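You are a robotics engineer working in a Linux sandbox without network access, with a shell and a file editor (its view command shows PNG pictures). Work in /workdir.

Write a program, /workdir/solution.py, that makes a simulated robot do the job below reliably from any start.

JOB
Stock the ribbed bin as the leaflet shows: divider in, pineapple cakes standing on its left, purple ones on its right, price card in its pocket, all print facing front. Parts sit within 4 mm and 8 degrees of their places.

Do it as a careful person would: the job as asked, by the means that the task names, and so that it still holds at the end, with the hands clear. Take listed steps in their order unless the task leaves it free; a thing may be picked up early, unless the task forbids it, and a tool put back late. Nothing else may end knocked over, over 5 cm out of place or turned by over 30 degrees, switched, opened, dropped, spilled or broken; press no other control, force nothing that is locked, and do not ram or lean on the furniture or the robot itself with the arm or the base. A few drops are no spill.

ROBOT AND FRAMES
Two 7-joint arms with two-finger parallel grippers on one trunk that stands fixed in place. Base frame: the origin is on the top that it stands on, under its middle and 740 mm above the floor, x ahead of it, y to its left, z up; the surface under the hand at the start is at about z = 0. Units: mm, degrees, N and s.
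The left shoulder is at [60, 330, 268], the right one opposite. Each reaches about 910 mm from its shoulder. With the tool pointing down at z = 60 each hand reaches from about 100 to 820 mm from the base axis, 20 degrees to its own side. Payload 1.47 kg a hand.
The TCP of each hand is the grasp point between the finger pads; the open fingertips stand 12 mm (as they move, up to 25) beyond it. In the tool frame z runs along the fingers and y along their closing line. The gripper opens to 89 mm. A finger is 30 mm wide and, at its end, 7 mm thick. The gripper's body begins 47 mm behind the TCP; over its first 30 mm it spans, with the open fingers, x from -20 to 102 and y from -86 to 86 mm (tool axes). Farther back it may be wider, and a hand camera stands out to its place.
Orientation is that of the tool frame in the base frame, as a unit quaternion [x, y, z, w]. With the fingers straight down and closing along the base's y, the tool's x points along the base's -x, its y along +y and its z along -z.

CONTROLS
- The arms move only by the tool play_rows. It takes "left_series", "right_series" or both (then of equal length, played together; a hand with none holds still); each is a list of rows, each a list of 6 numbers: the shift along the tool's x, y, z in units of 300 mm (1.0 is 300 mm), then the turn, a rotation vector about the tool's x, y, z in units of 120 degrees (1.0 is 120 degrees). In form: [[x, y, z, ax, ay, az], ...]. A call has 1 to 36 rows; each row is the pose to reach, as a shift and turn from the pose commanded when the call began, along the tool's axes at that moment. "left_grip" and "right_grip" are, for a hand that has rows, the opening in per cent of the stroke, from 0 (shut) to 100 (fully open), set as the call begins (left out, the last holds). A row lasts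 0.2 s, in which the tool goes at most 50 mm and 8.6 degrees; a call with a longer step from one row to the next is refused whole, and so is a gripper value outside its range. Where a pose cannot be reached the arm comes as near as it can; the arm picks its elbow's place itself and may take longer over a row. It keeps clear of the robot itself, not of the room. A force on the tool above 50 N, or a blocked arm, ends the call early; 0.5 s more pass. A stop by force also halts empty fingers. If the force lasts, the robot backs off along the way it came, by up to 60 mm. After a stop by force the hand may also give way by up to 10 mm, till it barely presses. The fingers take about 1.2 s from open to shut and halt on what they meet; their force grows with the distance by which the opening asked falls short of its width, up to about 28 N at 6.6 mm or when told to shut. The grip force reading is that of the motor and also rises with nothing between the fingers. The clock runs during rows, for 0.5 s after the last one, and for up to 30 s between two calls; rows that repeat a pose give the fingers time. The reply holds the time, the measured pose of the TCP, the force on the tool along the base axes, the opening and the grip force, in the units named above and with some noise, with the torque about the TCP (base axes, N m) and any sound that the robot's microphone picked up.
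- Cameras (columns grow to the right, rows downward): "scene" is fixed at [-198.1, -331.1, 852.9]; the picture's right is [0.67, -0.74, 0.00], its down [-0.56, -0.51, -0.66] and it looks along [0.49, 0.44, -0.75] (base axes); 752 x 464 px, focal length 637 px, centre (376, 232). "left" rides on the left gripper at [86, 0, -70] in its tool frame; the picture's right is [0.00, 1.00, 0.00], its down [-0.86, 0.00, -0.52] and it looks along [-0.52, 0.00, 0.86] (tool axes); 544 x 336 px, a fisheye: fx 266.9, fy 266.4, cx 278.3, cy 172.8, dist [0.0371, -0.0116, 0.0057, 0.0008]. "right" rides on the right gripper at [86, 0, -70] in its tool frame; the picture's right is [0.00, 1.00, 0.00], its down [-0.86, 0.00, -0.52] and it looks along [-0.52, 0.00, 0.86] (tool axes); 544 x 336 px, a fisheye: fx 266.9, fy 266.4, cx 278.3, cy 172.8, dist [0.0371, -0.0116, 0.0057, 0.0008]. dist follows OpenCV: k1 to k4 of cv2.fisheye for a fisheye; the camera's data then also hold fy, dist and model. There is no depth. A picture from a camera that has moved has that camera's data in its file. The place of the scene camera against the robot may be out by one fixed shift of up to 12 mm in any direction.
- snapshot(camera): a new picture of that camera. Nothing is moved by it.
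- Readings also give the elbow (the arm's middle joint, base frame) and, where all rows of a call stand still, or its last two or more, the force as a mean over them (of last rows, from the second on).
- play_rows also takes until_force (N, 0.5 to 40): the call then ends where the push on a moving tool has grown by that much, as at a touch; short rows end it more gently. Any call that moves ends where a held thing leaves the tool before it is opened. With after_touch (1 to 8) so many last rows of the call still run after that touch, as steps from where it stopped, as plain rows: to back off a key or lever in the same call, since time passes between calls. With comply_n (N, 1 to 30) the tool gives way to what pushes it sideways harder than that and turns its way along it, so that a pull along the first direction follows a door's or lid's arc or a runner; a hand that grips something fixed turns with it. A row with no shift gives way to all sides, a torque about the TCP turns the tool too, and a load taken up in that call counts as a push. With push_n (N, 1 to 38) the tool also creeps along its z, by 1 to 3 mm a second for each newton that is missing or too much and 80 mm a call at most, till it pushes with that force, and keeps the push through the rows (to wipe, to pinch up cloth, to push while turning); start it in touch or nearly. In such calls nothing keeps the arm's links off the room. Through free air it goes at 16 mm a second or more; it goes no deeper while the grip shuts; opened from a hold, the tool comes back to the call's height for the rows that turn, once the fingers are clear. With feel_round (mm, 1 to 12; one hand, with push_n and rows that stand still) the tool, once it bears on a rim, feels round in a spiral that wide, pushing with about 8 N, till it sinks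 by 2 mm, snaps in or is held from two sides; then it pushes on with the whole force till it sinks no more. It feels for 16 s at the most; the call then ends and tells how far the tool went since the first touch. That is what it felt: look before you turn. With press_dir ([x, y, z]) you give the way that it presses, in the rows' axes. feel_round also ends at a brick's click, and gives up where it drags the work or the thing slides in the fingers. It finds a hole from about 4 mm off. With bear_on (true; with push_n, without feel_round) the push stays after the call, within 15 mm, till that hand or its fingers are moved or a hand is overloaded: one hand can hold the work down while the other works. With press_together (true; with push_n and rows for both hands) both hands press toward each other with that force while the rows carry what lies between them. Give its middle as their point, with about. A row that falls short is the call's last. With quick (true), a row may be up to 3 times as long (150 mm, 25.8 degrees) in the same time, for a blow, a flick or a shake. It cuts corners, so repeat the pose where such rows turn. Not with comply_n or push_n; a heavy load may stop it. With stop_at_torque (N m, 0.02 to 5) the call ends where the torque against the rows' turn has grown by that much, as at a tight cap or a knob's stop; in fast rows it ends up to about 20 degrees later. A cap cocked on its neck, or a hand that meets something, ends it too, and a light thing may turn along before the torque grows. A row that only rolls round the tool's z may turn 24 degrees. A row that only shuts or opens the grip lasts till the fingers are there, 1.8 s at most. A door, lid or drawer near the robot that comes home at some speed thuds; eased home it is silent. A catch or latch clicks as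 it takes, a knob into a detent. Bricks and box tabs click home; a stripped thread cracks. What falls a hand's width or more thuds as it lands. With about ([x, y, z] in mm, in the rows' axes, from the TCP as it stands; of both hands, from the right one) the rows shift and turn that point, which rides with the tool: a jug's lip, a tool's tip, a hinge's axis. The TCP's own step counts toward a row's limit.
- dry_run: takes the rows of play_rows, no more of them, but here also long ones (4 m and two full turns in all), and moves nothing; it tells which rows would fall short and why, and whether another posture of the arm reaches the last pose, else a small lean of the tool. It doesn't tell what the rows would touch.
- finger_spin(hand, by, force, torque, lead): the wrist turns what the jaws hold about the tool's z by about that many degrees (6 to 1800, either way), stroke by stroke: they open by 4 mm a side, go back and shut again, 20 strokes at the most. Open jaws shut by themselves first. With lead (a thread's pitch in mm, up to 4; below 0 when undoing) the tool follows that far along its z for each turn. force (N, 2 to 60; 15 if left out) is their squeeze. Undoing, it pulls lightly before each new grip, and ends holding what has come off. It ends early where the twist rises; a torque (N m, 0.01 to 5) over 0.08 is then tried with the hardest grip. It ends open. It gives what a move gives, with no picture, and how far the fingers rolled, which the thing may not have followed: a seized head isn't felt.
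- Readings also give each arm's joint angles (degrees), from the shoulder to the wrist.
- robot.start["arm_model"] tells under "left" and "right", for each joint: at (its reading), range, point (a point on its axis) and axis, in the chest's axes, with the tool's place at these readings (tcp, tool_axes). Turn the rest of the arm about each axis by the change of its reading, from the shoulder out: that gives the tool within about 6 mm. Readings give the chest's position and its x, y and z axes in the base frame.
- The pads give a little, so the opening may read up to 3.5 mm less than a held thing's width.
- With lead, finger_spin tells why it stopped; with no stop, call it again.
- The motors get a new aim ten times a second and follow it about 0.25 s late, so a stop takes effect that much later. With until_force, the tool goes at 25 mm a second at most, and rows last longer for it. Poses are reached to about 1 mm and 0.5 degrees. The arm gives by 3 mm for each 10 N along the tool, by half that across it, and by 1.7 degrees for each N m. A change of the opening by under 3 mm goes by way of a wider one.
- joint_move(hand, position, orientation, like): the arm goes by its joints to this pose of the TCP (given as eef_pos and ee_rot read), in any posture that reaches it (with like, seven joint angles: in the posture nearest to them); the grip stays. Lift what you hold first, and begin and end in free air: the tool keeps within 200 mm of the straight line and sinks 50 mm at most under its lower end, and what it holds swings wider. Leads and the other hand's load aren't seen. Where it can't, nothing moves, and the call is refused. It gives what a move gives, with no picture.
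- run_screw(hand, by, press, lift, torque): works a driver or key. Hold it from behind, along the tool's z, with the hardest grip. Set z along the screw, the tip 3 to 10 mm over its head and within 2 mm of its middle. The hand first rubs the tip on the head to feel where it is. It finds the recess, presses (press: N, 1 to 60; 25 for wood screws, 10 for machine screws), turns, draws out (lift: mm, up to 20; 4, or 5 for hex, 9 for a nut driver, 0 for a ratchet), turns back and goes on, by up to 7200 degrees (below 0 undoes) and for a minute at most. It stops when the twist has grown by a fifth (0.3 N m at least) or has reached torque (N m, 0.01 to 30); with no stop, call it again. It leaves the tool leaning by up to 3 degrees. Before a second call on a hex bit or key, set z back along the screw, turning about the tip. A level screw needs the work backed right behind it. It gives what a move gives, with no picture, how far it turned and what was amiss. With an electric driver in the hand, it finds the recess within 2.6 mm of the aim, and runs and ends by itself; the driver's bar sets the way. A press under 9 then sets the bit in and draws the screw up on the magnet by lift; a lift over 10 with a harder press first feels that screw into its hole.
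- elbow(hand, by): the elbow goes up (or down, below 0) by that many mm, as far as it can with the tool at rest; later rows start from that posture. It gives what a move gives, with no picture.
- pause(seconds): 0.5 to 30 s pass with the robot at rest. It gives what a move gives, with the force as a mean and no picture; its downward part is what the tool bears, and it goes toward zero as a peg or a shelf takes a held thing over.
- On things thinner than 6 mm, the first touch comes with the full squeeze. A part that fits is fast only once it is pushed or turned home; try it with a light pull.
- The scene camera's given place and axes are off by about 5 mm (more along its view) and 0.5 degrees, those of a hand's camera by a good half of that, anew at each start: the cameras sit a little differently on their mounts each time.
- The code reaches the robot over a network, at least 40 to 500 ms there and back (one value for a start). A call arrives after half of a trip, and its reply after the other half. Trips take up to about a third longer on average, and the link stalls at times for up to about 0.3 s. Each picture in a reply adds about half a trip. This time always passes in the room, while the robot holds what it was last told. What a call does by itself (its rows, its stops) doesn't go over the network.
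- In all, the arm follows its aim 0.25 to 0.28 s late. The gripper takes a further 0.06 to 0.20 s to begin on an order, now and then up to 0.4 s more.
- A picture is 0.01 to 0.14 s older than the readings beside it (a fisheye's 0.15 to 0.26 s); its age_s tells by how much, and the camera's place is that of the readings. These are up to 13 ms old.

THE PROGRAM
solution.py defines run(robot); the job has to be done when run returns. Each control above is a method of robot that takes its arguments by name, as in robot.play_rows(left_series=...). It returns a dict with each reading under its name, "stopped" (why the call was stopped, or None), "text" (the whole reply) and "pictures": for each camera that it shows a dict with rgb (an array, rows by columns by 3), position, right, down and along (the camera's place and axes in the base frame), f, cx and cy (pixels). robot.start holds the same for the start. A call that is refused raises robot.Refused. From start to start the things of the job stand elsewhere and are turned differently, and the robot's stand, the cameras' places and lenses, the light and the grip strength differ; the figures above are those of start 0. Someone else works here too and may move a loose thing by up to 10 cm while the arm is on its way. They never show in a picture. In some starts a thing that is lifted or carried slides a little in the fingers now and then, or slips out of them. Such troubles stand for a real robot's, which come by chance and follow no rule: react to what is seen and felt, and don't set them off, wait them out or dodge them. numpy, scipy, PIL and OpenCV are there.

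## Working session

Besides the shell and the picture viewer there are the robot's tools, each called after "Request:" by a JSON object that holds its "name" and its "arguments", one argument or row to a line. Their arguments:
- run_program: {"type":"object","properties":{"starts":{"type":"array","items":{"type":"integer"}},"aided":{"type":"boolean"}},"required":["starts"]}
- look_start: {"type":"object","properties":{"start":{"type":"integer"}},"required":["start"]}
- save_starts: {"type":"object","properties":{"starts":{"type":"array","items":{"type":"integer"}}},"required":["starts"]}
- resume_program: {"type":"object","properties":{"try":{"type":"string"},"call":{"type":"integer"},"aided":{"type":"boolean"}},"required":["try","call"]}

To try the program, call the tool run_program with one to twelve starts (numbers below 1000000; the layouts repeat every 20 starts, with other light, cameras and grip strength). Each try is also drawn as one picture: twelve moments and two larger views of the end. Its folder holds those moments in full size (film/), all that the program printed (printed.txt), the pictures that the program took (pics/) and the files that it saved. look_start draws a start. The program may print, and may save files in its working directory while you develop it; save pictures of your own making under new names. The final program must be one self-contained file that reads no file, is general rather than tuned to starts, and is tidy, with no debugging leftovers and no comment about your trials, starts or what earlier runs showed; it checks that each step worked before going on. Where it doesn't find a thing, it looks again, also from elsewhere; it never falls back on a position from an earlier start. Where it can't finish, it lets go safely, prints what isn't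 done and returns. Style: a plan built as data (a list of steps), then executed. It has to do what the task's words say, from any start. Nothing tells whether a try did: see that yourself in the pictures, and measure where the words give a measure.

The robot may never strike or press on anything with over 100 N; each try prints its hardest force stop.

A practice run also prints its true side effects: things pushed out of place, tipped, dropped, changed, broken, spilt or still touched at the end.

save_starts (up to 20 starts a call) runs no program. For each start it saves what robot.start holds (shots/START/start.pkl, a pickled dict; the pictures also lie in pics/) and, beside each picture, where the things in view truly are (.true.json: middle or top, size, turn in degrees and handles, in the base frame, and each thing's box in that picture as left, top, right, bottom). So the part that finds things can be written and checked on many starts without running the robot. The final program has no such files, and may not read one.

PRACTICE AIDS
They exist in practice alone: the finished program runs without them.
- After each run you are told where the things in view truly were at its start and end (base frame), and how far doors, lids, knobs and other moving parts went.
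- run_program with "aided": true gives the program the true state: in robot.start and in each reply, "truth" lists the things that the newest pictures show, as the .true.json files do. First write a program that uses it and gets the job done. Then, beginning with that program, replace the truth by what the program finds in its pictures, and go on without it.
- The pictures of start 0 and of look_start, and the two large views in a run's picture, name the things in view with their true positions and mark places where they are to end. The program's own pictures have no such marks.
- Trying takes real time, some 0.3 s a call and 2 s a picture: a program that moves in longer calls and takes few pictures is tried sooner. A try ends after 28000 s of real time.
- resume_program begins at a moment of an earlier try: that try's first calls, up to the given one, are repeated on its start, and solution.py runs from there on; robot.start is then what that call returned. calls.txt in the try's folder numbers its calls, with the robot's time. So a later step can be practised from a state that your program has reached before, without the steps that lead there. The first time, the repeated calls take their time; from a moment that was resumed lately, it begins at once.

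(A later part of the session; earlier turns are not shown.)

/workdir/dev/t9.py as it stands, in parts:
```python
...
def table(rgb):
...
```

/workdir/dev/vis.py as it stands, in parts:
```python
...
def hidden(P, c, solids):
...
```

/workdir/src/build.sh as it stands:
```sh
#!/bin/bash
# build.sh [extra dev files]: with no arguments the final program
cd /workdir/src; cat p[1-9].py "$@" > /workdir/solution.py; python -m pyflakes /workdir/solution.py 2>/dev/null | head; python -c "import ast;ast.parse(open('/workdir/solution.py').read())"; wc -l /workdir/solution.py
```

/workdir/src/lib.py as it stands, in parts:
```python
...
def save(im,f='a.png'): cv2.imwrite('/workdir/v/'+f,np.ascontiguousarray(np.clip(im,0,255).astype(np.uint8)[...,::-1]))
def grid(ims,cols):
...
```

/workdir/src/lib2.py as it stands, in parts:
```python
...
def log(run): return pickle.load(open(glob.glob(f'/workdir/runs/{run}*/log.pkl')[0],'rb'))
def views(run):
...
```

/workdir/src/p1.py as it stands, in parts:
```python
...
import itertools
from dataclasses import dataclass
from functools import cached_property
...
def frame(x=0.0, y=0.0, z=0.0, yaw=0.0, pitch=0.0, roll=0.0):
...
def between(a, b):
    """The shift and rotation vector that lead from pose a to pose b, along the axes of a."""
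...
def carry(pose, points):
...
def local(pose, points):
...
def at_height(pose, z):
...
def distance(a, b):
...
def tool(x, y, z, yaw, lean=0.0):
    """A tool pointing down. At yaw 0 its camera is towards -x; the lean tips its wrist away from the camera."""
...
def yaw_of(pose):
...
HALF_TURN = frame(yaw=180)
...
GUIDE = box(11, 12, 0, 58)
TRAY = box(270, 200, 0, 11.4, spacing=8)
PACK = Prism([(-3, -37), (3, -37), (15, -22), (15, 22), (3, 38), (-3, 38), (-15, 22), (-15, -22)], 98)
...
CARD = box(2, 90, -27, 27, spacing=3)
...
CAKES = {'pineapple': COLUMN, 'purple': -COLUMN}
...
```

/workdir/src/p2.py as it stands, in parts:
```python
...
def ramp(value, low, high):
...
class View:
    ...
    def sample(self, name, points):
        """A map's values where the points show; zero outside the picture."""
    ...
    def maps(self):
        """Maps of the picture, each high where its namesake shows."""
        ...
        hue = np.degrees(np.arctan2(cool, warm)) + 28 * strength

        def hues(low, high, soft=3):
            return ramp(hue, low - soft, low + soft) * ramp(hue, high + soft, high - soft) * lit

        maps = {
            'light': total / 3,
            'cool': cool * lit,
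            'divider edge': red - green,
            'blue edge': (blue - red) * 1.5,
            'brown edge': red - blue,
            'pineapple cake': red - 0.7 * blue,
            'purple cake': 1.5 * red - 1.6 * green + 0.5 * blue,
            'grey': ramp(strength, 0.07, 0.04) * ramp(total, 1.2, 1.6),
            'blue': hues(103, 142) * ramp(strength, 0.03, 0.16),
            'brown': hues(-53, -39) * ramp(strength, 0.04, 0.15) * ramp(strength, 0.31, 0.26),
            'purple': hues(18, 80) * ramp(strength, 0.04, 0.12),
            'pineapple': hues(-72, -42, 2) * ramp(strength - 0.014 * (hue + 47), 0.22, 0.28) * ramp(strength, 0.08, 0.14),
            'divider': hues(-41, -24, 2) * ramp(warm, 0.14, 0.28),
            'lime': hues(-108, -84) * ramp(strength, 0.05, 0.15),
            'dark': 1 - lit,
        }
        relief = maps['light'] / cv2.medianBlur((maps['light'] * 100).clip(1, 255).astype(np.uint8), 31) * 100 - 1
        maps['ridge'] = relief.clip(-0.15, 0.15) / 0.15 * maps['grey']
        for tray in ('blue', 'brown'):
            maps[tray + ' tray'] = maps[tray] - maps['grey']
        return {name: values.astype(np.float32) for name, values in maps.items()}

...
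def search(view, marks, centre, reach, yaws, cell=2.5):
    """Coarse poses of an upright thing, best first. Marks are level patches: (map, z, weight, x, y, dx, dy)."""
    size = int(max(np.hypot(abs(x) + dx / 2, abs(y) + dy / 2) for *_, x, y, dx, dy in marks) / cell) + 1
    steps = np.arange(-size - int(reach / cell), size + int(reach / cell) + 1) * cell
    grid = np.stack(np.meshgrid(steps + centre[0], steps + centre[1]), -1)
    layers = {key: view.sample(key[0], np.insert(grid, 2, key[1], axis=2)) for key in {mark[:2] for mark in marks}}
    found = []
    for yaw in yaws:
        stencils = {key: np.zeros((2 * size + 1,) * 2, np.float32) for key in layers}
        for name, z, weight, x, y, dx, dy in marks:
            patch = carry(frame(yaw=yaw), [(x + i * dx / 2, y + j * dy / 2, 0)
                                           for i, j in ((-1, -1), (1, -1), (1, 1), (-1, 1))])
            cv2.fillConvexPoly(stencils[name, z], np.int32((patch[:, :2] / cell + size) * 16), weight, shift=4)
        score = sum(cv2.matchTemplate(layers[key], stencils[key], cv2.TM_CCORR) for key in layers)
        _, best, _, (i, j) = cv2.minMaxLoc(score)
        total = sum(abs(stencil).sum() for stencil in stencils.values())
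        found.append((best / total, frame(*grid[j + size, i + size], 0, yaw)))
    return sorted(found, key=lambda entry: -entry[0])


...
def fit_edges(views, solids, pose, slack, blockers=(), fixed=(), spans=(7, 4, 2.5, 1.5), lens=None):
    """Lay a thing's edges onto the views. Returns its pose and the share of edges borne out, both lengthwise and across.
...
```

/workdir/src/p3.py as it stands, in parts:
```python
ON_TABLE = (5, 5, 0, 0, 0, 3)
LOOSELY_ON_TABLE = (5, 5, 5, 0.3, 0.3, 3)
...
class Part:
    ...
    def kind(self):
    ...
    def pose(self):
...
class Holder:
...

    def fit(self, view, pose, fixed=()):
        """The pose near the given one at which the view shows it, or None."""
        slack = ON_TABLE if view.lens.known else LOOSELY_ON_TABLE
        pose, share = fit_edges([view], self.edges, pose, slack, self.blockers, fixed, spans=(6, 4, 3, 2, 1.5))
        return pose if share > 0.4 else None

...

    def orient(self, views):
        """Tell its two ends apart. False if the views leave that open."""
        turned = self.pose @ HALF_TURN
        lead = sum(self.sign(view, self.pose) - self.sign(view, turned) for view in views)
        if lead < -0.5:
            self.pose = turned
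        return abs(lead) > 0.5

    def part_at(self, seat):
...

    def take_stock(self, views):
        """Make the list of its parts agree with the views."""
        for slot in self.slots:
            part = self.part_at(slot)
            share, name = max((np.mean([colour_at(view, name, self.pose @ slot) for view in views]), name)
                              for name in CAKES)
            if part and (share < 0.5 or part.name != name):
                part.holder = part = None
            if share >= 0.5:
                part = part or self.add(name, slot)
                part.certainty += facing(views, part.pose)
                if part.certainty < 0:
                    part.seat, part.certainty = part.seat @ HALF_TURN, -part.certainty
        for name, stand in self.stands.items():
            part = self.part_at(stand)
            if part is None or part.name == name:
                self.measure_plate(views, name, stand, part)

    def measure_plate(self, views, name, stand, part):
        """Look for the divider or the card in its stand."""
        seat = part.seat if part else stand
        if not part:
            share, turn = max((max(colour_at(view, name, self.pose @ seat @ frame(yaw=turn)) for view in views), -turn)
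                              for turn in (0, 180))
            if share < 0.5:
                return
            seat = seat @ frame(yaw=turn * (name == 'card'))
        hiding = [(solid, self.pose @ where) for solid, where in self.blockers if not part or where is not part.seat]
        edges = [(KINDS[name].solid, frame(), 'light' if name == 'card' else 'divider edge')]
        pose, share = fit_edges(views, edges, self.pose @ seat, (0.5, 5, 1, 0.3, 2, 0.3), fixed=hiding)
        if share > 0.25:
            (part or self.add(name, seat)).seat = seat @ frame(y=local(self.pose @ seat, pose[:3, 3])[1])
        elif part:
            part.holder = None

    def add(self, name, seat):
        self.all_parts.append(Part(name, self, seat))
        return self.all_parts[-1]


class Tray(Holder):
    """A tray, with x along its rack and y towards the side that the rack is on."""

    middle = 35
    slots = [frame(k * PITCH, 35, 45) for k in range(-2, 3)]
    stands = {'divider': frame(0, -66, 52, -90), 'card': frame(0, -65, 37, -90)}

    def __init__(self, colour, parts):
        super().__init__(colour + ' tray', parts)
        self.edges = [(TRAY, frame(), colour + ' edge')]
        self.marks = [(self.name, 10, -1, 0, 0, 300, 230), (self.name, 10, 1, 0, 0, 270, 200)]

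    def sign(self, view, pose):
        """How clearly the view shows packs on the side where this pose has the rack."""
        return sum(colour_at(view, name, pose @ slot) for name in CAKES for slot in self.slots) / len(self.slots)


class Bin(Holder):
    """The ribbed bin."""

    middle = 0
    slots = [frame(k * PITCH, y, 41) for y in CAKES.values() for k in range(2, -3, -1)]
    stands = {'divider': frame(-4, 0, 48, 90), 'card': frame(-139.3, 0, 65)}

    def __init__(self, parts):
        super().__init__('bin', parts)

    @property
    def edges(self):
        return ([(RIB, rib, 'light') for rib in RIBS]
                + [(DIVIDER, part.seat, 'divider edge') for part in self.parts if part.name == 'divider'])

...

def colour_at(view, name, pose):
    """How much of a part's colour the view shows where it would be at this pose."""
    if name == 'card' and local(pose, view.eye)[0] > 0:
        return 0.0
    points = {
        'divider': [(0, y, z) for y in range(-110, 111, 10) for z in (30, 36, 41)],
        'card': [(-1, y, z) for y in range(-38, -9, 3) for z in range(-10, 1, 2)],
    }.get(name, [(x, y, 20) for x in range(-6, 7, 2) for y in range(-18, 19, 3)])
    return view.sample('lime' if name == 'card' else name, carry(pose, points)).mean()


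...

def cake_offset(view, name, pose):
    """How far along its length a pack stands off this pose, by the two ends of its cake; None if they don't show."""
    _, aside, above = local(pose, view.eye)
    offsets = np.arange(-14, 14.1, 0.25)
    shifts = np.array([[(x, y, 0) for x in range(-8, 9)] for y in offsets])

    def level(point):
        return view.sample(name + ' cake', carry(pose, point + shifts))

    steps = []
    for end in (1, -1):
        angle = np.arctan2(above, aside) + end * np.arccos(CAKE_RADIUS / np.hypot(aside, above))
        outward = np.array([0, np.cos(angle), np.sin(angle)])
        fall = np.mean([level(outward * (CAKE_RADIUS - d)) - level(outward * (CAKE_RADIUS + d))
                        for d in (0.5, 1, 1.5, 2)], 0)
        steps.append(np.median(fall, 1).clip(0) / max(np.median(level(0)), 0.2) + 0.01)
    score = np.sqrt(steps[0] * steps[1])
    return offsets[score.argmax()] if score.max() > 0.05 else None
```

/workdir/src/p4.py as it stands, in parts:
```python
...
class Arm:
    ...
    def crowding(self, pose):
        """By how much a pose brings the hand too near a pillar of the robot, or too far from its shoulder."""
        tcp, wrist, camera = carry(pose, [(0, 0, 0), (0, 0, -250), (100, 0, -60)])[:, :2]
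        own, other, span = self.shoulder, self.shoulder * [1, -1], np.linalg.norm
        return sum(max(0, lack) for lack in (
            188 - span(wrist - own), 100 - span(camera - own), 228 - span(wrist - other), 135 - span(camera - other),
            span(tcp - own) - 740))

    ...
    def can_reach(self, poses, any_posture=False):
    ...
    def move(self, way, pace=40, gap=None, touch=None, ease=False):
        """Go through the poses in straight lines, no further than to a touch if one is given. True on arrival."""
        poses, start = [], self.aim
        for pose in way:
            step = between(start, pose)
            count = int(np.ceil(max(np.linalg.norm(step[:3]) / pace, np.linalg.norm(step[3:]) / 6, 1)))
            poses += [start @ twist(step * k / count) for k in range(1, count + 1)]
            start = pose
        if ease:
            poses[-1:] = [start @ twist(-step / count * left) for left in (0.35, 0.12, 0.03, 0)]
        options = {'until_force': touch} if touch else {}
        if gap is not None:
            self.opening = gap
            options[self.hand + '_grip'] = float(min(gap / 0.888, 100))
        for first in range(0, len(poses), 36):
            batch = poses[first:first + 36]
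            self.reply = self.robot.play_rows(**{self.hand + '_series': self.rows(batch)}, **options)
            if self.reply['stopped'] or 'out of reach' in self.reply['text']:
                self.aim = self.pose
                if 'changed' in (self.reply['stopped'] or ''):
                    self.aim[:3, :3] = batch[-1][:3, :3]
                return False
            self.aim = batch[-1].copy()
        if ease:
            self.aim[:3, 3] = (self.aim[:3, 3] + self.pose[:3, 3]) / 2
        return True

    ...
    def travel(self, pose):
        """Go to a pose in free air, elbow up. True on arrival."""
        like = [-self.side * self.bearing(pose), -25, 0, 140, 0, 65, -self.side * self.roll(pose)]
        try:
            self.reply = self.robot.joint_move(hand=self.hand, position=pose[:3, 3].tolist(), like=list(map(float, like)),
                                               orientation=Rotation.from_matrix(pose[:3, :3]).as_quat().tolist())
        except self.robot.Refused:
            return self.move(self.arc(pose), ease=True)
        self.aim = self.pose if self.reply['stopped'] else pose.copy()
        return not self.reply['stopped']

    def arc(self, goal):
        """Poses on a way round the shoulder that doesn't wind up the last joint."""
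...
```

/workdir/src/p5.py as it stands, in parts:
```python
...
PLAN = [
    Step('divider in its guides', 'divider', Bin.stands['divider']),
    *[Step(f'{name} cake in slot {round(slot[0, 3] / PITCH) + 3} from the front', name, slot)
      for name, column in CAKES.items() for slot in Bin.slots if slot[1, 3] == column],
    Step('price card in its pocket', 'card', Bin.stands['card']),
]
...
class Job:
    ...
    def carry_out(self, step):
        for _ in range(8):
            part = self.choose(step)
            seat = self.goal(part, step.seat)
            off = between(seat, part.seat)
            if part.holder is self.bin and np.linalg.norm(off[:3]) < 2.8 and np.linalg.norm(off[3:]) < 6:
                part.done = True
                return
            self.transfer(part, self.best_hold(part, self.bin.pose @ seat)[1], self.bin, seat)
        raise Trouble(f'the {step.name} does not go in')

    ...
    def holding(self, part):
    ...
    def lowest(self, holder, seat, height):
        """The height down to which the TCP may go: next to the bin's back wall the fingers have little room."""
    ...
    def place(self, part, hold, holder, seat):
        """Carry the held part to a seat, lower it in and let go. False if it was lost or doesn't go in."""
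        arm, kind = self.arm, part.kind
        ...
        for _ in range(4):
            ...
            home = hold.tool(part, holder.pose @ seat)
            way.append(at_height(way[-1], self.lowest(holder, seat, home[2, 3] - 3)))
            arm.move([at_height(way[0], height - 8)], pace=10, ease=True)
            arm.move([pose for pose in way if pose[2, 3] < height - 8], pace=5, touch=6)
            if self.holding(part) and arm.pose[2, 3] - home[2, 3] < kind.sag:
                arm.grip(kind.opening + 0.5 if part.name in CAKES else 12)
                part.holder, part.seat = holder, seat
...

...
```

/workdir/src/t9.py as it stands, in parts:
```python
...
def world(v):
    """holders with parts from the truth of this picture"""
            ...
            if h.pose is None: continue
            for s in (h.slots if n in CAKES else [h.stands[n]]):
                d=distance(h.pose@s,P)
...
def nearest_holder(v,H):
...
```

View /workdir/v/a.png

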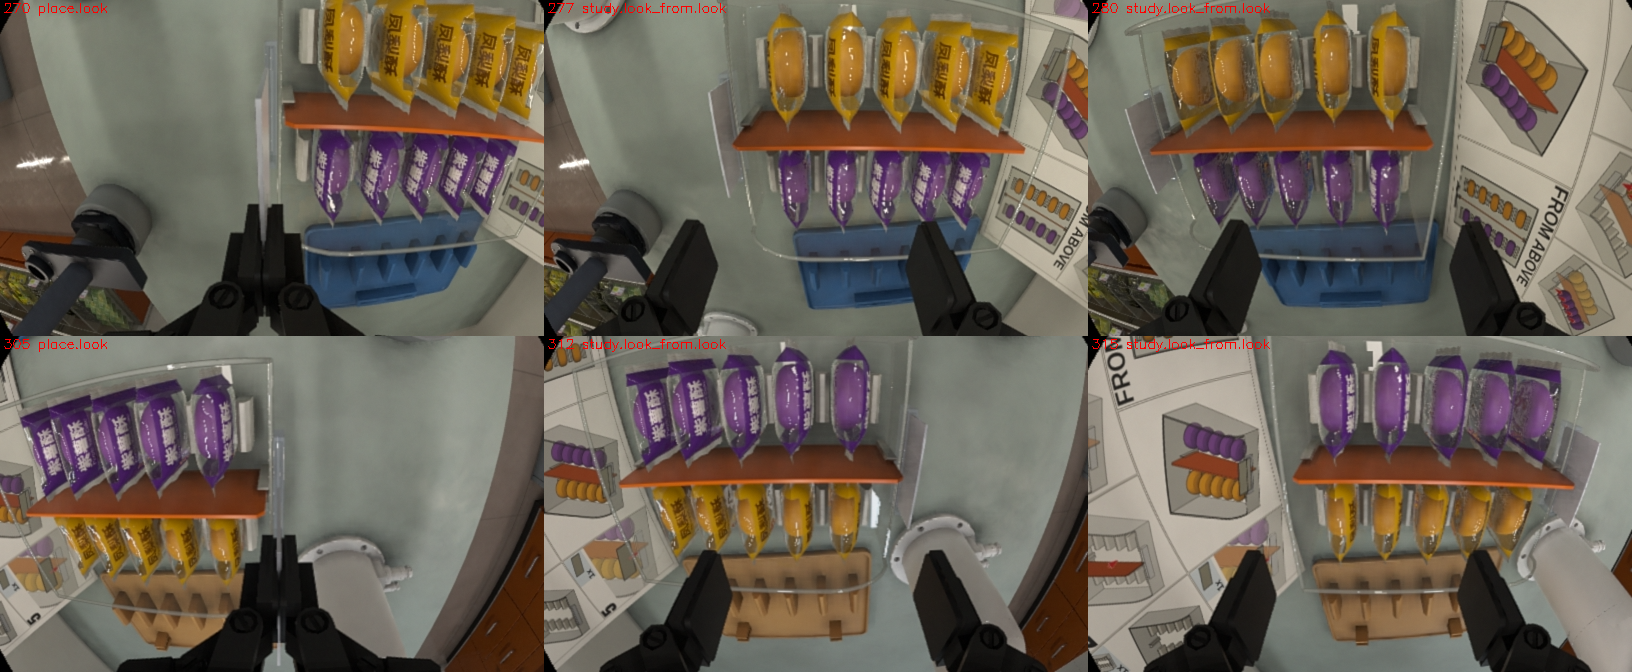

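```bash
cd /workdir/src; cat > t10.py <<'EOF'
exec(open('/workdir/src/t9.py').read().split("if __name__")[0])
ims=[]
for run in ('017_start301','017_start314','017_start305','017_start318'):
    V=views(run)
    for v in V:
        if 'study' not in v.tag: continue
        H,parts,held=world(v); c=[p for p in parts if p.name=='card']
        if not c: continue
        c=c[0]; h=c.holder
        if nearest_holder(v,H) is not h: continue
        red, green, blue = cv2.split((cv2.GaussianBlur(v.rgb, (0, 0), 0.6) + 2) / v.lens.table.astype(np.float32))
        out=[]
        for k in (0,2,4,6):
            v.maps['x']=(v.maps['light']+k*((red+blue)/2-green)).astype(np.float32)
            hiding=[(s,h.pose@w) for s,w in h.blockers if w is not c.seat]
            p,s=fit_edges([v],[(CARD,frame(),'x')],c.pose@frame(y=2),(0.5,5,1,0.3,2,0.3),fixed=hiding); out+=[round(s,2),err(c.pose,p)[1]]
            p,s=fit_edges([v],[(CARD,frame(),'x')],c.pose@frame(z=25 if h.name=='bin' else 0,x=0 if h.name=='bin' else 25),(0.5,5,1,0.3,2,0.3),fixed=hiding); out+=[round(s,2),'|']
        print(run,v.k,h.name,*out)
        if h.name=='bin' and len(ims)<4: ims.append(np.dstack([(v.maps['x']*100)]*3))
    if run[-3:]=='318': break
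save(grid(ims,2))
EOF
python t10.py | head -24
```

```text
017_start301 20 blue tray 0.79 0.3 0.27 | 0.76 0.4 0.28 | 0.79 0.5 0.29 | 0.79 0.5 0.23 |
017_start301 23 blue tray 0.52 0.0 0.32 | 0.74 0.1 0.22 | 0.74 -0.0 0.16 | 0.74 0.2 0.24 |
017_start301 277 bin 0.16 -0.6 0.0 | 0.53 -0.5 0.18 | 0.66 -0.5 0.39 | 0.66 -0.5 0.43 |
017_start301 280 bin 0.13 2.7 0.0 | 0.18 3.7 0.05 | 0.34 6.0 0.16 | 0.39 0.1 0.2 |
017_start314 20 blue tray 0.79 0.9 0.23 | 0.82 1.1 0.25 | 0.79 1.1 0.23 | 0.79 1.1 0.25 |
017_start314 23 blue tray 0.78 0.5 0.27 | 0.81 0.4 0.25 | 0.82 0.3 0.35 | 0.81 0.3 0.29 |
017_start314 312 bin 0.34 0.3 0.09 | 0.47 1.5 0.17 | 0.71 2.3 0.33 | 0.76 2.4 0.29 |
017_start314 315 bin 0.13 0.6 0.09 | 0.13 0.2 0.16 | 0.11 1.0 0.18 | 0.26 -0.4 0.26 |
017_start305 20 blue tray 0.76 0.8 0.35 | 0.75 0.7 0.15 | 0.72 0.8 0.23 | 0.74 0.7 0.23 |
017_start305 23 blue tray 0.76 -0.0 0.26 | 0.76 -0.1 0.2 | 0.67 0.0 0.2 | 0.71 0.0 0.21 |
017_start318 20 blue tray 0.79 -0.4 0.27 | 0.79 -0.4 0.25 | 0.84 -0.4 0.2 | 0.84 -0.4 0.2 |
017_start318 23 blue tray 0.69 -0.9 0.29 | 0.72 -1.0 0.25 | 0.74 -1.0 0.23 | 0.72 -1.2 0.24 |
017_start318 73 blue tray 0.76 -0.3 0.27 | 0.79 -0.2 0.28 | 0.84 -0.3 0.27 | 0.82 -0.3 0.28 |
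017_start318 76 blue tray 0.74 -0.9 0.32 | 0.74 -1.0 0.3 | 0.74 -1.1 0.25 | 0.74 -1.2 0.21 |
017_start318 83 blue tray 0.79 -0.5 0.3 | 0.82 -0.5 0.27 | 0.82 -0.4 0.22 | 0.82 -0.4 0.29 |
017_start318 86 blue tray 0.74 -0.9 0.37 | 0.74 -0.9 0.38 | 0.68 -1.0 0.37 | 0.71 -1.0 0.3 |
017_start318 93 blue tray 0.76 -0.5 0.25 | 0.79 -0.4 0.27 | 0.79 -0.3 0.23 | 0.82 -0.2 0.22 |
017_start318 96 blue tray 0.76 -0.9 0.23 | 0.76 -1.0 0.3 | 0.76 -1.0 0.28 | 0.76 -1.0 0.21 |
017_start318 103 blue tray 0.76 -0.3 0.25 | 0.76 -0.3 0.3 | 0.76 -0.3 0.25 | 0.76 -0.2 0.27 |
017_start318 106 blue tray 0.76 -0.8 0.27 | 0.76 -0.9 0.27 | 0.79 -1.0 0.23 | 0.79 -1.0 0.27 |
017_start318 113 blue tray 0.79 -0.5 0.25 | 0.79 -0.4 0.25 | 0.82 -0.4 0.28 | 0.82 -0.4 0.28 |
017_start318 116 blue tray 0.76 -0.9 0.25 | 0.76 -0.9 0.32 | 0.74 -1.0 0.26 | 0.71 -1.0 0.28 |
017_start318 123 blue tray 0.79 -0.4 0.3 | 0.79 -0.3 0.33 | 0.84 -0.2 0.22 | 0.87 -0.1 0.23 |
017_start318 126 blue tray 0.76 -1.1 0.27 | 0.76 -1.2 0.28 | 0.76 -1.2 0.26 | 0.76 -1.2 0.29 |
```

```bash
cd /workdir/src; cat > t11.py <<'EOF'
exec(open('/workdir/src/t9.py').read().split("if __name__")[0])
for run in ('017_start301','017_start314'):
    L=log(run)
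    for k,(name,tag,kw,r) in enumerate(L):
        if tag.endswith('place.move') and 'until_force' in kw:
            h='left' if 'left_series' in kw else 'right'
            print(run,k,r[h+'_eef_pos'][2],r[h+'_wrist_force'],r[h+'_finger_gap'],(r['stopped'] or '')[:60], len(kw[h+'_series']))
    for v in views(run):
        if 'study' not in v.tag and 'calib' not in v.tag: continue
        H,parts,held=world(v); h=nearest_holder(v,H)
        if h.name=='brown tray': continue
        red, green, blue = cv2.split((cv2.GaussianBlur(v.rgb, (0, 0), 0.6) + 2) / v.lens.table.astype(np.float32))
        v.maps['x']=(((red+blue)/2-green)/(red+green+blue)).astype(np.float32)
        for turn in (0,):
            P=h.pose@h.stands['card']; pts=carry(P,[(0,y,z) for y in range(-38,39,4) for z in range(2,24,3)])
            print('   ',v.k,h.name,[p.name for p in h.parts if p.name=='card'],np.round(local(P,v.eye)),np.percentile(v.sample('x',pts),[20,50,80]).round(3),np.percentile(v.sample('light',pts),[20,50,80]).round(2))
EOF
python t11.py
```

```text
017_start301 57 74.5 [-0.8, 0.3, -0.1] 3.2 stopped in row 27 (left hand): the force on the tool changed 27
017_start301 81 85.6 [0.0, 0.3, 0.5] 29.9  21
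017_start301 99 70.5 [0.2, -0.9, -0.3] 29.8 stopped in row 25 (right hand): the force on the tool change 25
017_start301 119 70.9 [-0.7, 0.8, 0.8] 29.8 stopped in row 25 (left hand): the force on the tool changed 25
017_start301 140 71.5 [-0.4, -0.4, -0.1] 30.0 stopped in row 25 (left hand): the force on the tool changed 25
017_start301 158 71.0 [0.2, -0.3, 0.4] 30.1 stopped in row 25 (left hand): the force on the tool changed 25
017_start301 178 85.8 [-0.1, 0.0, -0.2] 30.1  21
017_start301 196 70.6 [0.3, -0.1, 0.0] 30.1 stopped in row 25 (right hand): the force on the tool change 25
017_start301 214 71.5 [0.0, -0.3, 4.5] 30.1  25
017_start301 234 71.5 [-0.3, 0.0, 0.0] 30.1 stopped in row 25 (left hand): the force on the tool changed 25
017_start301 252 71.8 [0.0, 0.5, -0.1] 30.3 stopped in row 25 (left hand): the force on the tool changed 25
017_start301 272 94.0 [0.3, 1.0, 1.4] 1.5 stopped in row 18 (right hand): the force on the tool change 18
    11 bin [] [166.  51. 230.] [0.002 0.009 0.014] [0.25 0.27 0.95]
    14 bin [] [102.  85. 219.] [-0.001  0.001  0.003] [1.15 1.19 1.23]
    17 bin [] [222.   2. 213.] [0.001 0.003 0.009] [0.31 1.17 1.23]
    20 blue tray ['card'] [-183.  -61.  229.] [0.027 0.035 0.054] [0.95 1.08 1.2 ]
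    23 blue tray ['card'] [-184.   71.  228.] [0.024 0.032 0.062] [1.   1.09 1.26]
    31 bin [] [189. -28. 234.] [0.001 0.003 0.004] [1.2  1.23 1.24]
    34 bin [] [218.  35. 222.] [0.001 0.002 0.006] [0.35 1.04 1.11]
    37 bin [] [149. -89. 216.] [0.001 0.003 0.005] [1.26 1.28 1.29]
    62 bin [] [ 73. -86. 203.] [0.002 0.004 0.009] [1.1  1.14 1.17]
    65 bin [] [206. -85. 204.] [0.001 0.003 0.004] [1.22 1.27 1.3 ]
    277 bin ['card'] [ 79.  84. 201.] [0.022 0.023 0.024] [0.91 0.98 1.03]
    280 bin ['card'] [211.  85. 201.] [0.024 0.025 0.027] [0.83 0.88 0.92]
017_start314 57 73.1 [-0.3, 0.4, 0.5] 2.9 stopped in row 27 (left hand): the force on the tool changed 27
017_start314 81 85.5 [0.5, -0.8, -0.6] 30.1  21
017_start314 99 71.6 [0.3, 0.3, 0.9] 30.0 stopped in row 25 (right hand): the force on the tool change 25
017_start314 119 70.0 [-0.4, -0.2, 0.8] 30.3 stopped in row 25 (left hand): the force on the tool changed 25
017_start314 137 71.1 [-0.4, -0.3, 1.5] 29.8 stopped in row 25 (left hand): the force on the tool changed 25
017_start314 155 73.6 [-0.1, 0.2, 0.2] 30.0 stopped in row 25 (left hand): the force on the tool changed 25
017_start314 175 85.8 [-0.7, 1.1, -0.7] 30.1  21
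017_start314 193 70.5 [-0.5, 0.2, 0.2] 30.1 stopped in row 25 (right hand): the force on the tool change 25
017_start314 211 71.4 [-0.4, 0.3, 1.2] 29.7 stopped in row 25 (right hand): the force on the tool change 25
017_start314 255 77.1 [0.5, 0.0, -0.1] 29.9 stopped in row 25 (left hand): the force on the tool changed 25
017_start314 289 75.1 [-0.6, 1.0, 0.0] 30.0 stopped in row 25 (left hand): the force on the tool changed 25
017_start314 307 93.2 [0.2, -0.1, 0.7] 1.3 stopped in row 18 (left hand): the force on the tool changed 18
    11 bin [] [157.  54. 236.] [-0.002  0.     0.007] [0.28 1.11 1.14]
    14 bin [] [ 92.  65. 224.] [-0.002  0.     0.001] [0.   1.06 1.1 ]
    17 bin [] [231.  32. 218.] [-0.002 -0.     0.002] [1.17 1.22 1.29]
    20 blue tray ['card'] [-185.  -70.  233.] [0.025 0.034 0.056] [1.1  1.25 1.4 ]
    23 blue tray ['card'] [-186.   61.  234.] [0.024 0.033 0.057] [0.95 1.08 1.21]
    31 bin [] [186. -31. 235.] [-0.     0.001  0.004] [0.96 0.98 0.99]
    34 bin [] [221.  28. 224.] [-0.001  0.002  0.014] [0.21 0.95 0.97]
    37 bin [] [142. -88. 218.] [-0.     0.001  0.003] [1.05 1.09 1.1 ]
    62 bin [] [ 73. -85. 205.] [-0.     0.002  0.01 ] [0.97 1.02 1.05]
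    65 bin [] [205. -84. 205.] [0.001 0.002 0.005] [0.96 1.06 1.09]
    312 bin ['card'] [ 74. -85. 206.] [0.019 0.021 0.024] [0.79 0.83 0.91]
    315 bin ['card'] [206. -84. 205.] [0.023 0.024 0.026] [0.89 0.93 0.97]
```

```bash
cd /workdir/src; sed -i 's/TRAY = box(270, 200, 0, 11.4, spacing=8)/TRAY = box(270, 200, 0, 11.4, spacing=4)/' p1.py; cat > t12.py <<'EOF'
exec(open('/workdir/src/t9.py').read().split("if __name__")[0])
rng=np.random.default_rng(0); R={}
for d in sorted(glob.glob(f'/workdir/runs/{sys.argv[1]}*')):
    run=d.split('/')[-1]
    for v in views(run):
        if v.tag.split('.')[-2:] in (['pick','look'],['place','look']) or v.tag in('look','g.look'):
            H,parts,held=world(v); h=nearest_holder(v,H)
            for i in range(7):
                a=rng.uniform(0,6.28); r=rng.uniform(12,100); P=h.pose@(frame(r*np.cos(a),r*np.sin(a),0,rng.uniform(-8,8)*(i%2)) if i else frame(.5,-.5))
                p,s=fit_edges([v],h.edges,P,ON_TABLE,h.blockers,held,spans=(6,4,3,2,1.5))
                R.setdefault((h.name[-3:],i>0),[]).append((s,abs(between(P,p)).max(),distance(p,h.pose)))
for k,r in sorted(R.items()):
    r=np.array(r); 
    if k[1]: r=r[r[:,2]>4]; print(k,len(r),'top',np.sort(r[:,0])[-8:].round(2),'agreeing',np.sort(r[r[:,1]<2.5,0])[-8:].round(2))
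    else: print(k,len(r),np.sort(r[:,0])[:12].round(2),r[:,1].max())
EOF
time python t12.py 017
```

```text
('bin', False) 70 [0.39 0.42 0.42 0.5  0.54 0.56 0.58 0.6  0.6  0.61 0.64 0.65] 1.917773518972865
('bin', True) 419 top [0.57 0.57 0.58 0.58 0.61 0.62 0.69 0.69] agreeing [0.18 0.18 0.26 0.27 0.28 0.3  0.3  0.4 ]
('ray', False) 52 [0.55 0.57 0.61 0.67 0.7  0.7  0.72 0.74 0.75 0.76 0.76 0.76] 1.86616885401952
('ray', True) 301 top [0.27 0.27 0.27 0.28 0.3  0.31 0.35 0.7 ] agreeing [0.04 0.04 0.04 0.05 0.07 0.08 0.08 0.09]
real	0m29.201s
user	0m28.060s
sys	0m1.328s
```

```bash
cd /workdir/src; cp -r /workdir/src /workdir/src_v1; python - <<'EOF'
import re
def sub(f,a,b):
    s=open(f).read(); assert s.count(a)==1,(f,a,s.count(a)); open(f,'w').write(s.replace(a,b))
# ---- p2 maps
sub('p2.py',"""            'divider edge': red - green,
""","""            'divider edge': red - green,
            'card edge': total / 3,
""")
sub('p2.py',"""            'lime': hues""","""            'card': ramp(((red + blue) / 2 - green) / total, 0.008, 0.018) * ramp(strength, 0.12, 0.08) * ramp(total, 1.6, 2),
            'lime': hues""")
# ---- p3
s=open('p3.py').read()
a=s.index("    def fit(self"); b=s.index("    def orient")
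s=s[:a]+'''    def fit(self, view, pose, fixed):
        """The pose near the given one that best suits the view, and the share of its edges that the view bears out."""
        slack = ON_TABLE if view.lens.known else LOOSELY_ON_TABLE
        return fit_edges([view], self.edges, pose, slack, self.blockers, fixed, spans=(6, 4, 3, 2, 1.5))

    def seek(self, view, centre, reach, fixed=()):
        """The pose at which the view shows it, anywhere within reach of the centre, or None."""
        yaws = np.arange(-90, 90, 3) + (0 if self.pose is None else yaw_of(self.pose))
        for _, pose in search(view, self.marks, centre, reach, yaws)[:3]:
            pose, share = self.fit(view, pose, fixed)
            if share > 0.4:
                return pose
        return None

    def follow(self, view, fixed=()):
        """Bring its pose up to date. False if the view doesn't show it near where it was."""
        pose, share = self.fit(view, self.pose, fixed)
        moved = abs(between(self.pose, pose)).max()
        if moved > 8 or share < (0.33 if moved < 3 else 0.5):
            return False
        self.pose = pose
        return True

'''+s[b:]
a=s.index("    def take_stock"); b=s.index("    def add(")
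s=s[:a]+'''    def take_stock(self, views):
        """Make the list of its parts agree with the views."""
        for place in [dict.fromkeys(CAKES, slot) for slot in self.slots] + self.stands:
            shares = {name: [colour_at(view, name, self.pose @ seat) for view in views] for name, seat in place.items()}
            share, name = max((np.mean(seen) if name in CAKES else max(seen), name) for name, seen in shares.items())
            part = self.part_at(place[name])
            if part and (share < 0.5 or part.name != name):
                part.holder = part = None
            if share >= 0.5:
                self.examine(part or self.add(name, place[name]), views)

    def examine(self, part, views):
        """Note which way the print of a part faces."""
        part.certainty += facing(views, part.name, part.pose)
        if part.certainty < 0:
            part.seat, part.certainty = part.seat @ HALF_TURN, -part.certainty

'''+s[b:]
s=s.replace("""    stands = {'divider': frame(0, -66, 52, -90), 'card': frame(0, -65, 37, -90)}
""","""    stands = [{'divider': frame(0, -66, 52, -90), 'card': frame(0, -65, 37, -90)}]
""")
s=s.replace("""    stands = {'divider': frame(-4, 0, 48, 90), 'card': frame(-139.3, 0, 65)}
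""","""    guides, pocket = frame(-4, 0, 48, 90), frame(-139.3, 0, 65)
    stands = [{'divider': guides}, {'card': pocket}]
""")
s=s.replace("""for slot in self.slots) / len(self.slots)

""","""for slot in self.slots) / len(self.slots)

    def examine(self, part, views):
        \"\"\"Also note where along its stand the divider or the card is.\"\"\"
        super().examine(part, views)
        if part.name not in CAKES:
            hiding = [(other.kind.solid, other.pose) for other in self.parts if other is not part]
            pose, share = fit_edges(views, [(part.kind.solid, frame(), part.name + ' edge')], part.pose,
                                    (0.5, 5, 1, 0.3, 2, 0.3), fixed=hiding)
            if share > 0.4:
                part.seat = part.seat @ frame(y=local(part.pose, pose[:3, 3])[1])

""")
a=s.index("def colour_at"); b=s.index("def cake_offset")
s=s[:a]+'''def patch(x, ys, zs):
    return [(x, y, z) for y in ys for z in zs]


def colour_at(view, name, pose):
    """How much of a part's colour the view shows where it would be at this pose."""
    points = {
        'divider': patch(0, range(-110, 111, 10), (30, 36, 41)),
        'card': patch(0, range(-38, 39, 4), range(8, 24, 3)),
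    }.get(name, [(x, y, 20) for x in range(-6, 7, 2) for y in range(-18, 19, 3)])
    return view.sample(name, carry(pose, points)).mean()


def printed(view, name, pose):
    """How much the front of a part at this pose looks printed (above zero) or plain (below); zero if hidden."""
    in_front = ramp(-local(pose, view.eye)[0], 10, 60)
    if name not in CAKES:
        lime = view.sample('lime', carry(pose, patch(-1, range(-38, -9, 3), range(-10, 1, 2)))).mean()
        return (lime - 0.3) * in_front * (name == 'card')
    y, z = np.meshgrid(np.arange(-22.0, 23), np.arange(15.0, 25))
    points = carry(pose, np.dstack([-14.5 * (1 - (abs(y) / 45) ** 2.6) * np.sqrt(1 - (z / 37) ** 2), y, z]))
    light = view.sample('light', points)
    if light.min() == 0 or view.sample('dark', points).mean() > 0.3:
        return 0.0
    return np.log(abs(light[:, 2:] - light[:, :-2]).mean() / np.median(light) / 0.06) * in_front


def facing(views, name, pose):
    """Above zero if the part at this pose has its print on the front, below zero if on the back."""
    return sum(printed(view, name, pose) - printed(view, name, pose @ HALF_TURN) for view in views)


'''+s[b:]
open('p3.py','w').write(s)
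sub('p2.py',"""            patch = carry(frame(yaw=yaw), [(x + i * dx / 2, y + j * dy / 2, 0)
                                           for i, j in ((-1, -1), (1, -1), (1, 1), (-1, 1))])
            cv2.fillConvexPoly(stencils[name, z], np.int32((patch[:, :2] / cell + size) * 16), weight, shift=4)""",
"""            corners = carry(frame(yaw=yaw), [(x + i * dx / 2, y + j * dy / 2, 0)
                                             for i, j in ((-1, -1), (1, -1), (1, 1), (-1, 1))])
            cv2.fillConvexPoly(stencils[name, z], np.int32((corners[:, :2] / cell + size) * 16), weight, shift=4)""")
# ---- p4
sub('p4.py',"""        if ease:
            self.aim[:3, 3] = (self.aim[:3, 3] + self.pose[:3, 3]) / 2
""","")
sub('p4.py',"""            188 - span(wrist - own), 100 - span(camera - own), 228 - span(wrist - other), 135 - span(camera - other),
            span(tcp - own) - 740))""","""            188 - span(wrist - own), 100 - span(camera - own), 228 - span(wrist - other), 170 - span(camera - other),
            210 - span(tcp - other), span(tcp - own) - 740))""")
sub('p4.py',"""            return self.move(self.arc(pose), ease=True)""","""            way = self.arc(pose)
            return self.can_reach(way) and self.move(way, ease=True)""")
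# ---- p5
sub('p5.py',"Bin.stands['divider']","Bin.guides"); sub('p5.py',"Bin.stands['card']","Bin.pocket")
sub('p5.py',"np.linalg.norm(off[:3]) < 2.8","np.linalg.norm(off[:3]) < 2.6")
sub('p5.py',"""        part.holder = None
        placed = self.place(part, hold, holder, seat)
        if not placed and self.holding(part):
            self.barred.add((part, hold))
            placed = self.place(part, hold, *source)""","""        held = replace(hold, offset=local(part.pose, self.arm.pose[:3, 3])[1] - hold.tool(part, frame())[1, 3] + hold.offset)
        part.holder = None
        placed = self.place(part, held, holder, seat)
        if not placed and self.holding(part):
            self.barred.add((part, hold))
            placed = self.place(part, held, *source)""")
s=open('p5.py').read()
s=s.replace("local(part.pose, self.arm.pose[:3, 3])[1] - hold.tool(part, frame())[1, 3] + hold.offset","local(part.pose, self.arm.pose[:3, 3])[1]")
s=s.replace("""            way.append(at_height(way[-1], self.lowest(holder, seat, home[2, 3] - 3)))
            arm.move([at_height(way[0], height - 8)], pace=10, ease=True)
            arm.move([pose for pose in way if pose[2, 3] < height - 8], pace=5, touch=6)
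            if self.holding(part) and arm.pose[2, 3] - home[2, 3] < kind.sag:
""","""            way.append(at_height(way[-1], self.lowest(holder, seat, home[2, 3] - 6)))
            arm.move([at_height(way[0], height - 8)], pace=10, ease=True)
            touched = not arm.move([pose for pose in way if pose[2, 3] < height - 8], pace=5, touch=5)
            hangs = way[-1][2, 3] > home[2, 3]
            if self.holding(part) and (touched or hangs) and arm.pose[2, 3] - home[2, 3] < kind.sag:
""")
open('p5.py','w').write(s)
sub('p1.py',"import dataclass","import dataclass, replace")
s=open('t9.py').read().replace("[h.stands[n]]","[p[n] for p in h.stands if n in p]"); open('t9.py','w').write(s)
EOF
cat > t13.py <<'EOF'
exec(open('/workdir/src/t9.py').read().split("if __name__")[0])
for d in sorted(glob.glob(f'/workdir/runs/{sys.argv[1]}*')):
    run=d.split('/')[-1]; V=[v for v in views(run) if 'study' in v.tag and 'locate' not in v.tag]
    for a,b in list(zip(V[::2],V[1::2]))[:5]:
        H,parts,held=world(a); h=nearest_holder(a,H); truth=sorted((p.name[:2],round(p.seat[0,3])) for p in h.parts)
        sh=[(n,[round(float(colour_at(v,n,h.pose@s)),2) for v in (a,b)]) for pl in h.stands for n,s in pl.items()]
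        h.take_stock([a,b]); print(run[-3:],a.k,h.name,truth==sorted((p.name[:2],round(p.seat[0,3])) for p in h.parts),sh,[(round(p.certainty,2),round(yaw_of(p.seat))) for p in h.parts if p.name=='card'])
EOF
python t13.py 017
```

```text
301 20 blue tray True [('divider', [0.0, 0.0]), ('card', [0.86, 0.79])] [(np.float64(0.89), -90)]
301 40 brown tray False [('divider', [0.84, 0.87]), ('card', [0.0, 0.0])] []
301 62 bin True [('divider', [0.91, 0.9]), ('card', [0.0, 0.02])] []
301 277 bin True [('divider', [0.97, 0.92]), ('card', [1.0, 0.96])] [(np.float64(0.6), 0)]
305 20 blue tray False [('divider', [0.0, 0.0]), ('card', [0.9, 0.88])] [(np.float64(1.1), -90)]
305 40 brown tray True [('divider', [0.86, 0.84]), ('card', [0.0, 0.0])] []
305 62 bin True [('divider', [0.94, 0.92]), ('card', [0.0, 0.07])] []
305 111 brown tray True [('divider', [0.0, 0.0]), ('card', [0.02, 0.0])] []
314 20 blue tray False [('divider', [0.0, 0.0]), ('card', [0.87, 0.81])] [(np.float64(0.78), -90)]
314 40 brown tray True [('divider', [0.83, 0.84]), ('card', [0.0, 0.0])] []
314 62 bin True [('divider', [0.9, 0.96]), ('card', [0.01, 0.04])] []
314 230 brown tray True [('divider', [0.0, 0.0]), ('card', [0.01, 0.01])] []
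314 272 brown tray True [('divider', [0.0, 0.0]), ('card', [0.02, 0.01])] []
318 20 blue tray False [('divider', [0.0, 0.0]), ('card', [0.87, 0.88])] [(np.float64(1.06), -90)]
318 40 brown tray False [('divider', [0.86, 0.82]), ('card', [0.0, 0.0])] []
318 62 bin True [('divider', [0.82, 0.88]), ('card', [0.05, 0.35])] []
318 73 blue tray False [('divider', [0.0, 0.0]), ('card', [0.85, 0.87])] [(np.float64(1.04), -90)]
318 83 blue tray False [('divider', [0.0, 0.0]), ('card', [0.87, 0.89])] [(np.float64(0.97), -90)]
```

```bash
cd /workdir/src; ./build.sh spy.py; df -h /workdir | tail -1; du -sh ../runs
```

```text
1088 /workdir/solution.py
/dev/vda        252G  2.4G   79G   3% /
898M	../runs
```

Request:
{"name": "run_program", "arguments": {
  "starts": [400,401,402,403,404,405,406,407,408,409],
  "aided": true
}}

```text
start 400: the program ran to its end; ended at 504 s after 283 calls; force stops 0; side effects: none; picture: runs/018_start400/film.png
truly, at the start (base frame, mm): ribbed cake bin middle [261.0, 111.0, 53.0], turned -99.0 degrees; bin divider middle [285.0, 426.0, 52.0], turned -90.0 degrees; sleeved price card middle [285.0, -245.0, 37.0], turned -180.0 degrees; purple yam cake pack middle [197.0, 325.0, 45.0], turned -90.0 degrees; pineapple cake pack middle [241.0, 325.0, 45.0], turned -90.0 degrees; pineapple cake pack middle [285.0, 325.0, 45.0], turned 90.0 degrees; purple yam cake pack middle [329.0, 325.0, 45.0], turned -90.0 degrees; pineapple cake pack middle [373.0, 325.0, 45.0], turned -90.0 degrees; purple yam cake pack middle [197.0, -145.0, 45.0], turned 90.0 degrees; pineapple cake pack middle [241.0, -145.0, 45.0], turned -90.0 degrees; purple yam cake pack middle [285.0, -145.0, 45.0], turned -90.0 degrees; pineapple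 cake pack middle [329.0, -145.0, 45.0], turned -90.0 degrees; purple yam cake pack middle [373.0, -145.0, 45.0], turned -90.0 degrees; cake display leaflet middle [526.0, 90.0, 133.0], turned -90.0 degrees; brown cake tray middle [285.0, 360.0, 23.0], turned -90.0 degrees; blue cake tray middle [285.0, -180.0, 23.0], turned -90.0 degrees
truly, at the end (base frame, mm): ribbed cake bin middle [263.0, 110.0, 53.0], turned -98.0 degrees; bin divider middle [268.0, 109.0, 48.0], turned -99.0 degrees; sleeved price card middle [133.0, 129.0, 65.0], turned -98.0 degrees; purple yam cake pack middle [351.0, 43.0, 41.0], turned -98.0 degrees; pineapple cake pack middle [236.0, 169.0, 41.0], turned -98.0 degrees; pineapple cake pack middle [280.0, 160.0, 41.0], turned -98.0 degrees; purple yam cake pack middle [176.0, 68.0, 41.0], turned -99.0 degrees; pineapple cake pack middle [193.0, 175.0, 41.0], turned -99.0 degrees; purple yam cake pack middle [263.0, 55.0, 41.0], turned -99.0 degrees; pineapple cake pack middle [366.0, 147.0, 41.0], turned -98.0 degrees; purple yam cake pack middle [308.0, 49.0, 41.0], turned -98.0 degrees; pineapple cake pack middle [324.0, 157.0, 41.0], turned -98.0 degrees; purple yam cake pack middle [221.0, 62.0, 41.0], turned -98.0 degrees; brown cake tray middle [285.0, 360.0, 23.0], turned -90.0 degrees; blue cake tray middle [285.0, -180.0, 23.0], turned -90.0 degrees
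 slot 2 from the front
    pick purple [329.0, 325.1, 45.0, -0.3] left 90 0 -> True gap 29.9 t=428
Done: purple cake in slot 1 from the front
    pick card [284.8, -245.3, 37.0, -89.9] right 90 0 -> True gap 1.7 t=466
    stock bin [270.1, 107.6, 0.0, -8.4]: pu(0,-54.0|2.0) pi(88,54.0|2.4) pu(44,-54.0|1.8) pi(44,56.2|2.1) pu(-44,-54.0|1.7) ca(-139,0.0|1.7) pi(-88,54.0|2.4) pu(-88,-54.0|1.9) pi(0,54.0|2.8) pi(-44,54.0|2.2) pu(88,-54.0|2.0) di(-4,0.0|0.0)
Done: price card in its pocket
calls 284
=============================================================================================================================================================================================================================================================================================================================================================================================================================================================================================================================================================================================================================================================================================================================================================================================================================================================================================================================================================================================================================================================================================================================================================================================================================================================================================================================================================================================================================================================================================================================================================================================================================================================================================================================================================================================================================================================================================================================================================================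===================================================================================================

start 401: the program ran to its end; ended at 514 s after 337 calls; force stops 0; side effects: none; picture: runs/018_start401/film.png
truly, at the start (base frame, mm): ribbed cake bin middle [356.0, 127.0, 53.0], turned -95.0 degrees; bin divider middle [382.0, 504.0, 52.0], turned -93.0 degrees; sleeved price card middle [385.0, -195.0, 37.0], turned -180.0 degrees; purple yam cake pack middle [289.0, 407.0, 45.0], turned -93.0 degrees; pineapple cake pack middle [333.0, 405.0, 45.0], turned -93.0 degrees; pineapple cake pack middle [377.0, 403.0, 45.0], turned 87.0 degrees; purple yam cake pack middle [421.0, 401.0, 45.0], turned -93.0 degrees; pineapple cake pack middle [465.0, 399.0, 45.0], turned -93.0 degrees; purple yam cake pack middle [297.0, -95.0, 45.0], turned 90.0 degrees; pineapple cake pack middle [341.0, -95.0, 45.0], turned -90.0 degrees; purple yam cake pack middle [385.0, -95.0, 45.0], turned -90.0 degrees; pineapple cake pack middle [429.0, -95.0, 45.0], turned -90.0 degrees; purple yam cake pack middle [473.0, -95.0, 45.0], turned -90.0 degrees; brown cake tray middle [379.0, 438.0, 23.0], turned -93.0 degrees; cake display leaflet middle [626.0, 140.0, 133.0], turned -90.0 degrees; blue cake tray middle [385.0, -130.0, 23.0], turned -90.0 degrees
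truly, at the end (base frame, mm): ribbed cake bin middle [357.0, 128.0, 53.0], turned -95.0 degrees; bin divider middle [362.0, 128.0, 48.0], turned -95.0 degrees; sleeved price card middle [385.0, -243.0, 9.0], turned -180.0 degrees; purple yam cake pack middle [275.0, 80.0, 41.0], turned -95.0 degrees; pineapple cake pack middle [372.0, 182.0, 41.0], turned -95.0 degrees; pineapple cake pack middle [327.0, 185.0, 41.0], turned -95.0 degrees; purple yam cake pack middle [318.0, 76.0, 41.0], turned -95.0 degrees; pineapple cake pack middle [282.0, 188.0, 41.0], turned -95.0 degrees; purple yam cake pack middle [362.0, 75.0, 41.0], turned -95.0 degrees; pineapple cake pack middle [415.0, 178.0, 41.0], turned -95.0 degrees; purple yam cake pack middle [406.0, 70.0, 41.0], turned -95.0 degrees; pineapple cake pack middle [458.0, 173.0, 41.0], turned -95.0 degrees; purple yam cake pack middle [450.0, 66.0, 41.0], turned -95.0 degrees; brown cake tray middle [378.0, 438.0, 23.0], turned -93.0 degrees; blue cake tray middle [384.0, -128.0, 23.0], turned -89.0 degrees
177.9] right -90 0 -> True gap 30.1 t=327
Done: purple cake in slot 3 from the front
    pick purple [420.2, 401.3, 45.0, -2.6] left 90 0 -> True gap 30.1 t=360
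Done: purple cake in slot 2 from the front
    pick purple [288.5, 407.5, 45.0, -2.7] left 90 0 -> True gap 29.9 t=386
Done: purple cake in slot 1 from the front
    pick card [384.0, -193.3, 37.0, -88.2] right -90 0 -> True gap 1.7 t=418
Stopped: the card can be neither placed nor put back. Not done: price card in its pocket
calls 338
================================================================================================================================================================================================================================================================================================================================================================================================================================================================================================================================================================================================================================================================================================================================================================================================================================================================================================================================================================================================================================================================================================================================================================================================================================================================================================================================================================================================================================================================================================================================================================================================================================================================================================================================================================================================================================================================================================================================================================================================================================================================================

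start 402: the program ran to its end; ended at 357 s after 230 calls; force stops 0; side effects: none; picture: runs/018_start402/film.png
truly, at the start (base frame, mm): ribbed cake bin middle [359.0, 5.0, 53.0], turned -84.0 degrees; bin divider middle [377.0, 317.0, 52.0], turned -90.0 degrees; sleeved price card middle [385.0, -345.0, 37.0], turned -180.0 degrees; purple yam cake pack middle [289.0, 216.0, 45.0], turned -90.0 degrees; pineapple cake pack middle [333.0, 216.0, 45.0], turned -90.0 degrees; pineapple cake pack middle [377.0, 216.0, 45.0], turned 90.0 degrees; purple yam cake pack middle [421.0, 216.0, 45.0], turned -90.0 degrees; pineapple cake pack middle [465.0, 215.0, 45.0], turned -90.0 degrees; purple yam cake pack middle [297.0, -245.0, 45.0], turned 90.0 degrees; pineapple cake pack middle [341.0, -245.0, 45.0], turned -90.0 degrees; purple yam cake pack middle [385.0, -245.0, 45.0], turned -90.0 degrees; pineapple cake pack middle [429.0, -245.0, 45.0], turned -90.0 degrees; purple yam cake pack middle [473.0, -245.0, 45.0], turned -90.0 degrees; blue cake tray middle [385.0, -280.0, 23.0], turned -90.0 degrees; cake display leaflet middle [626.0, -10.0, 133.0], turned -90.0 degrees; brown cake tray middle [377.0, 251.0, 23.0], turned -90.0 degrees
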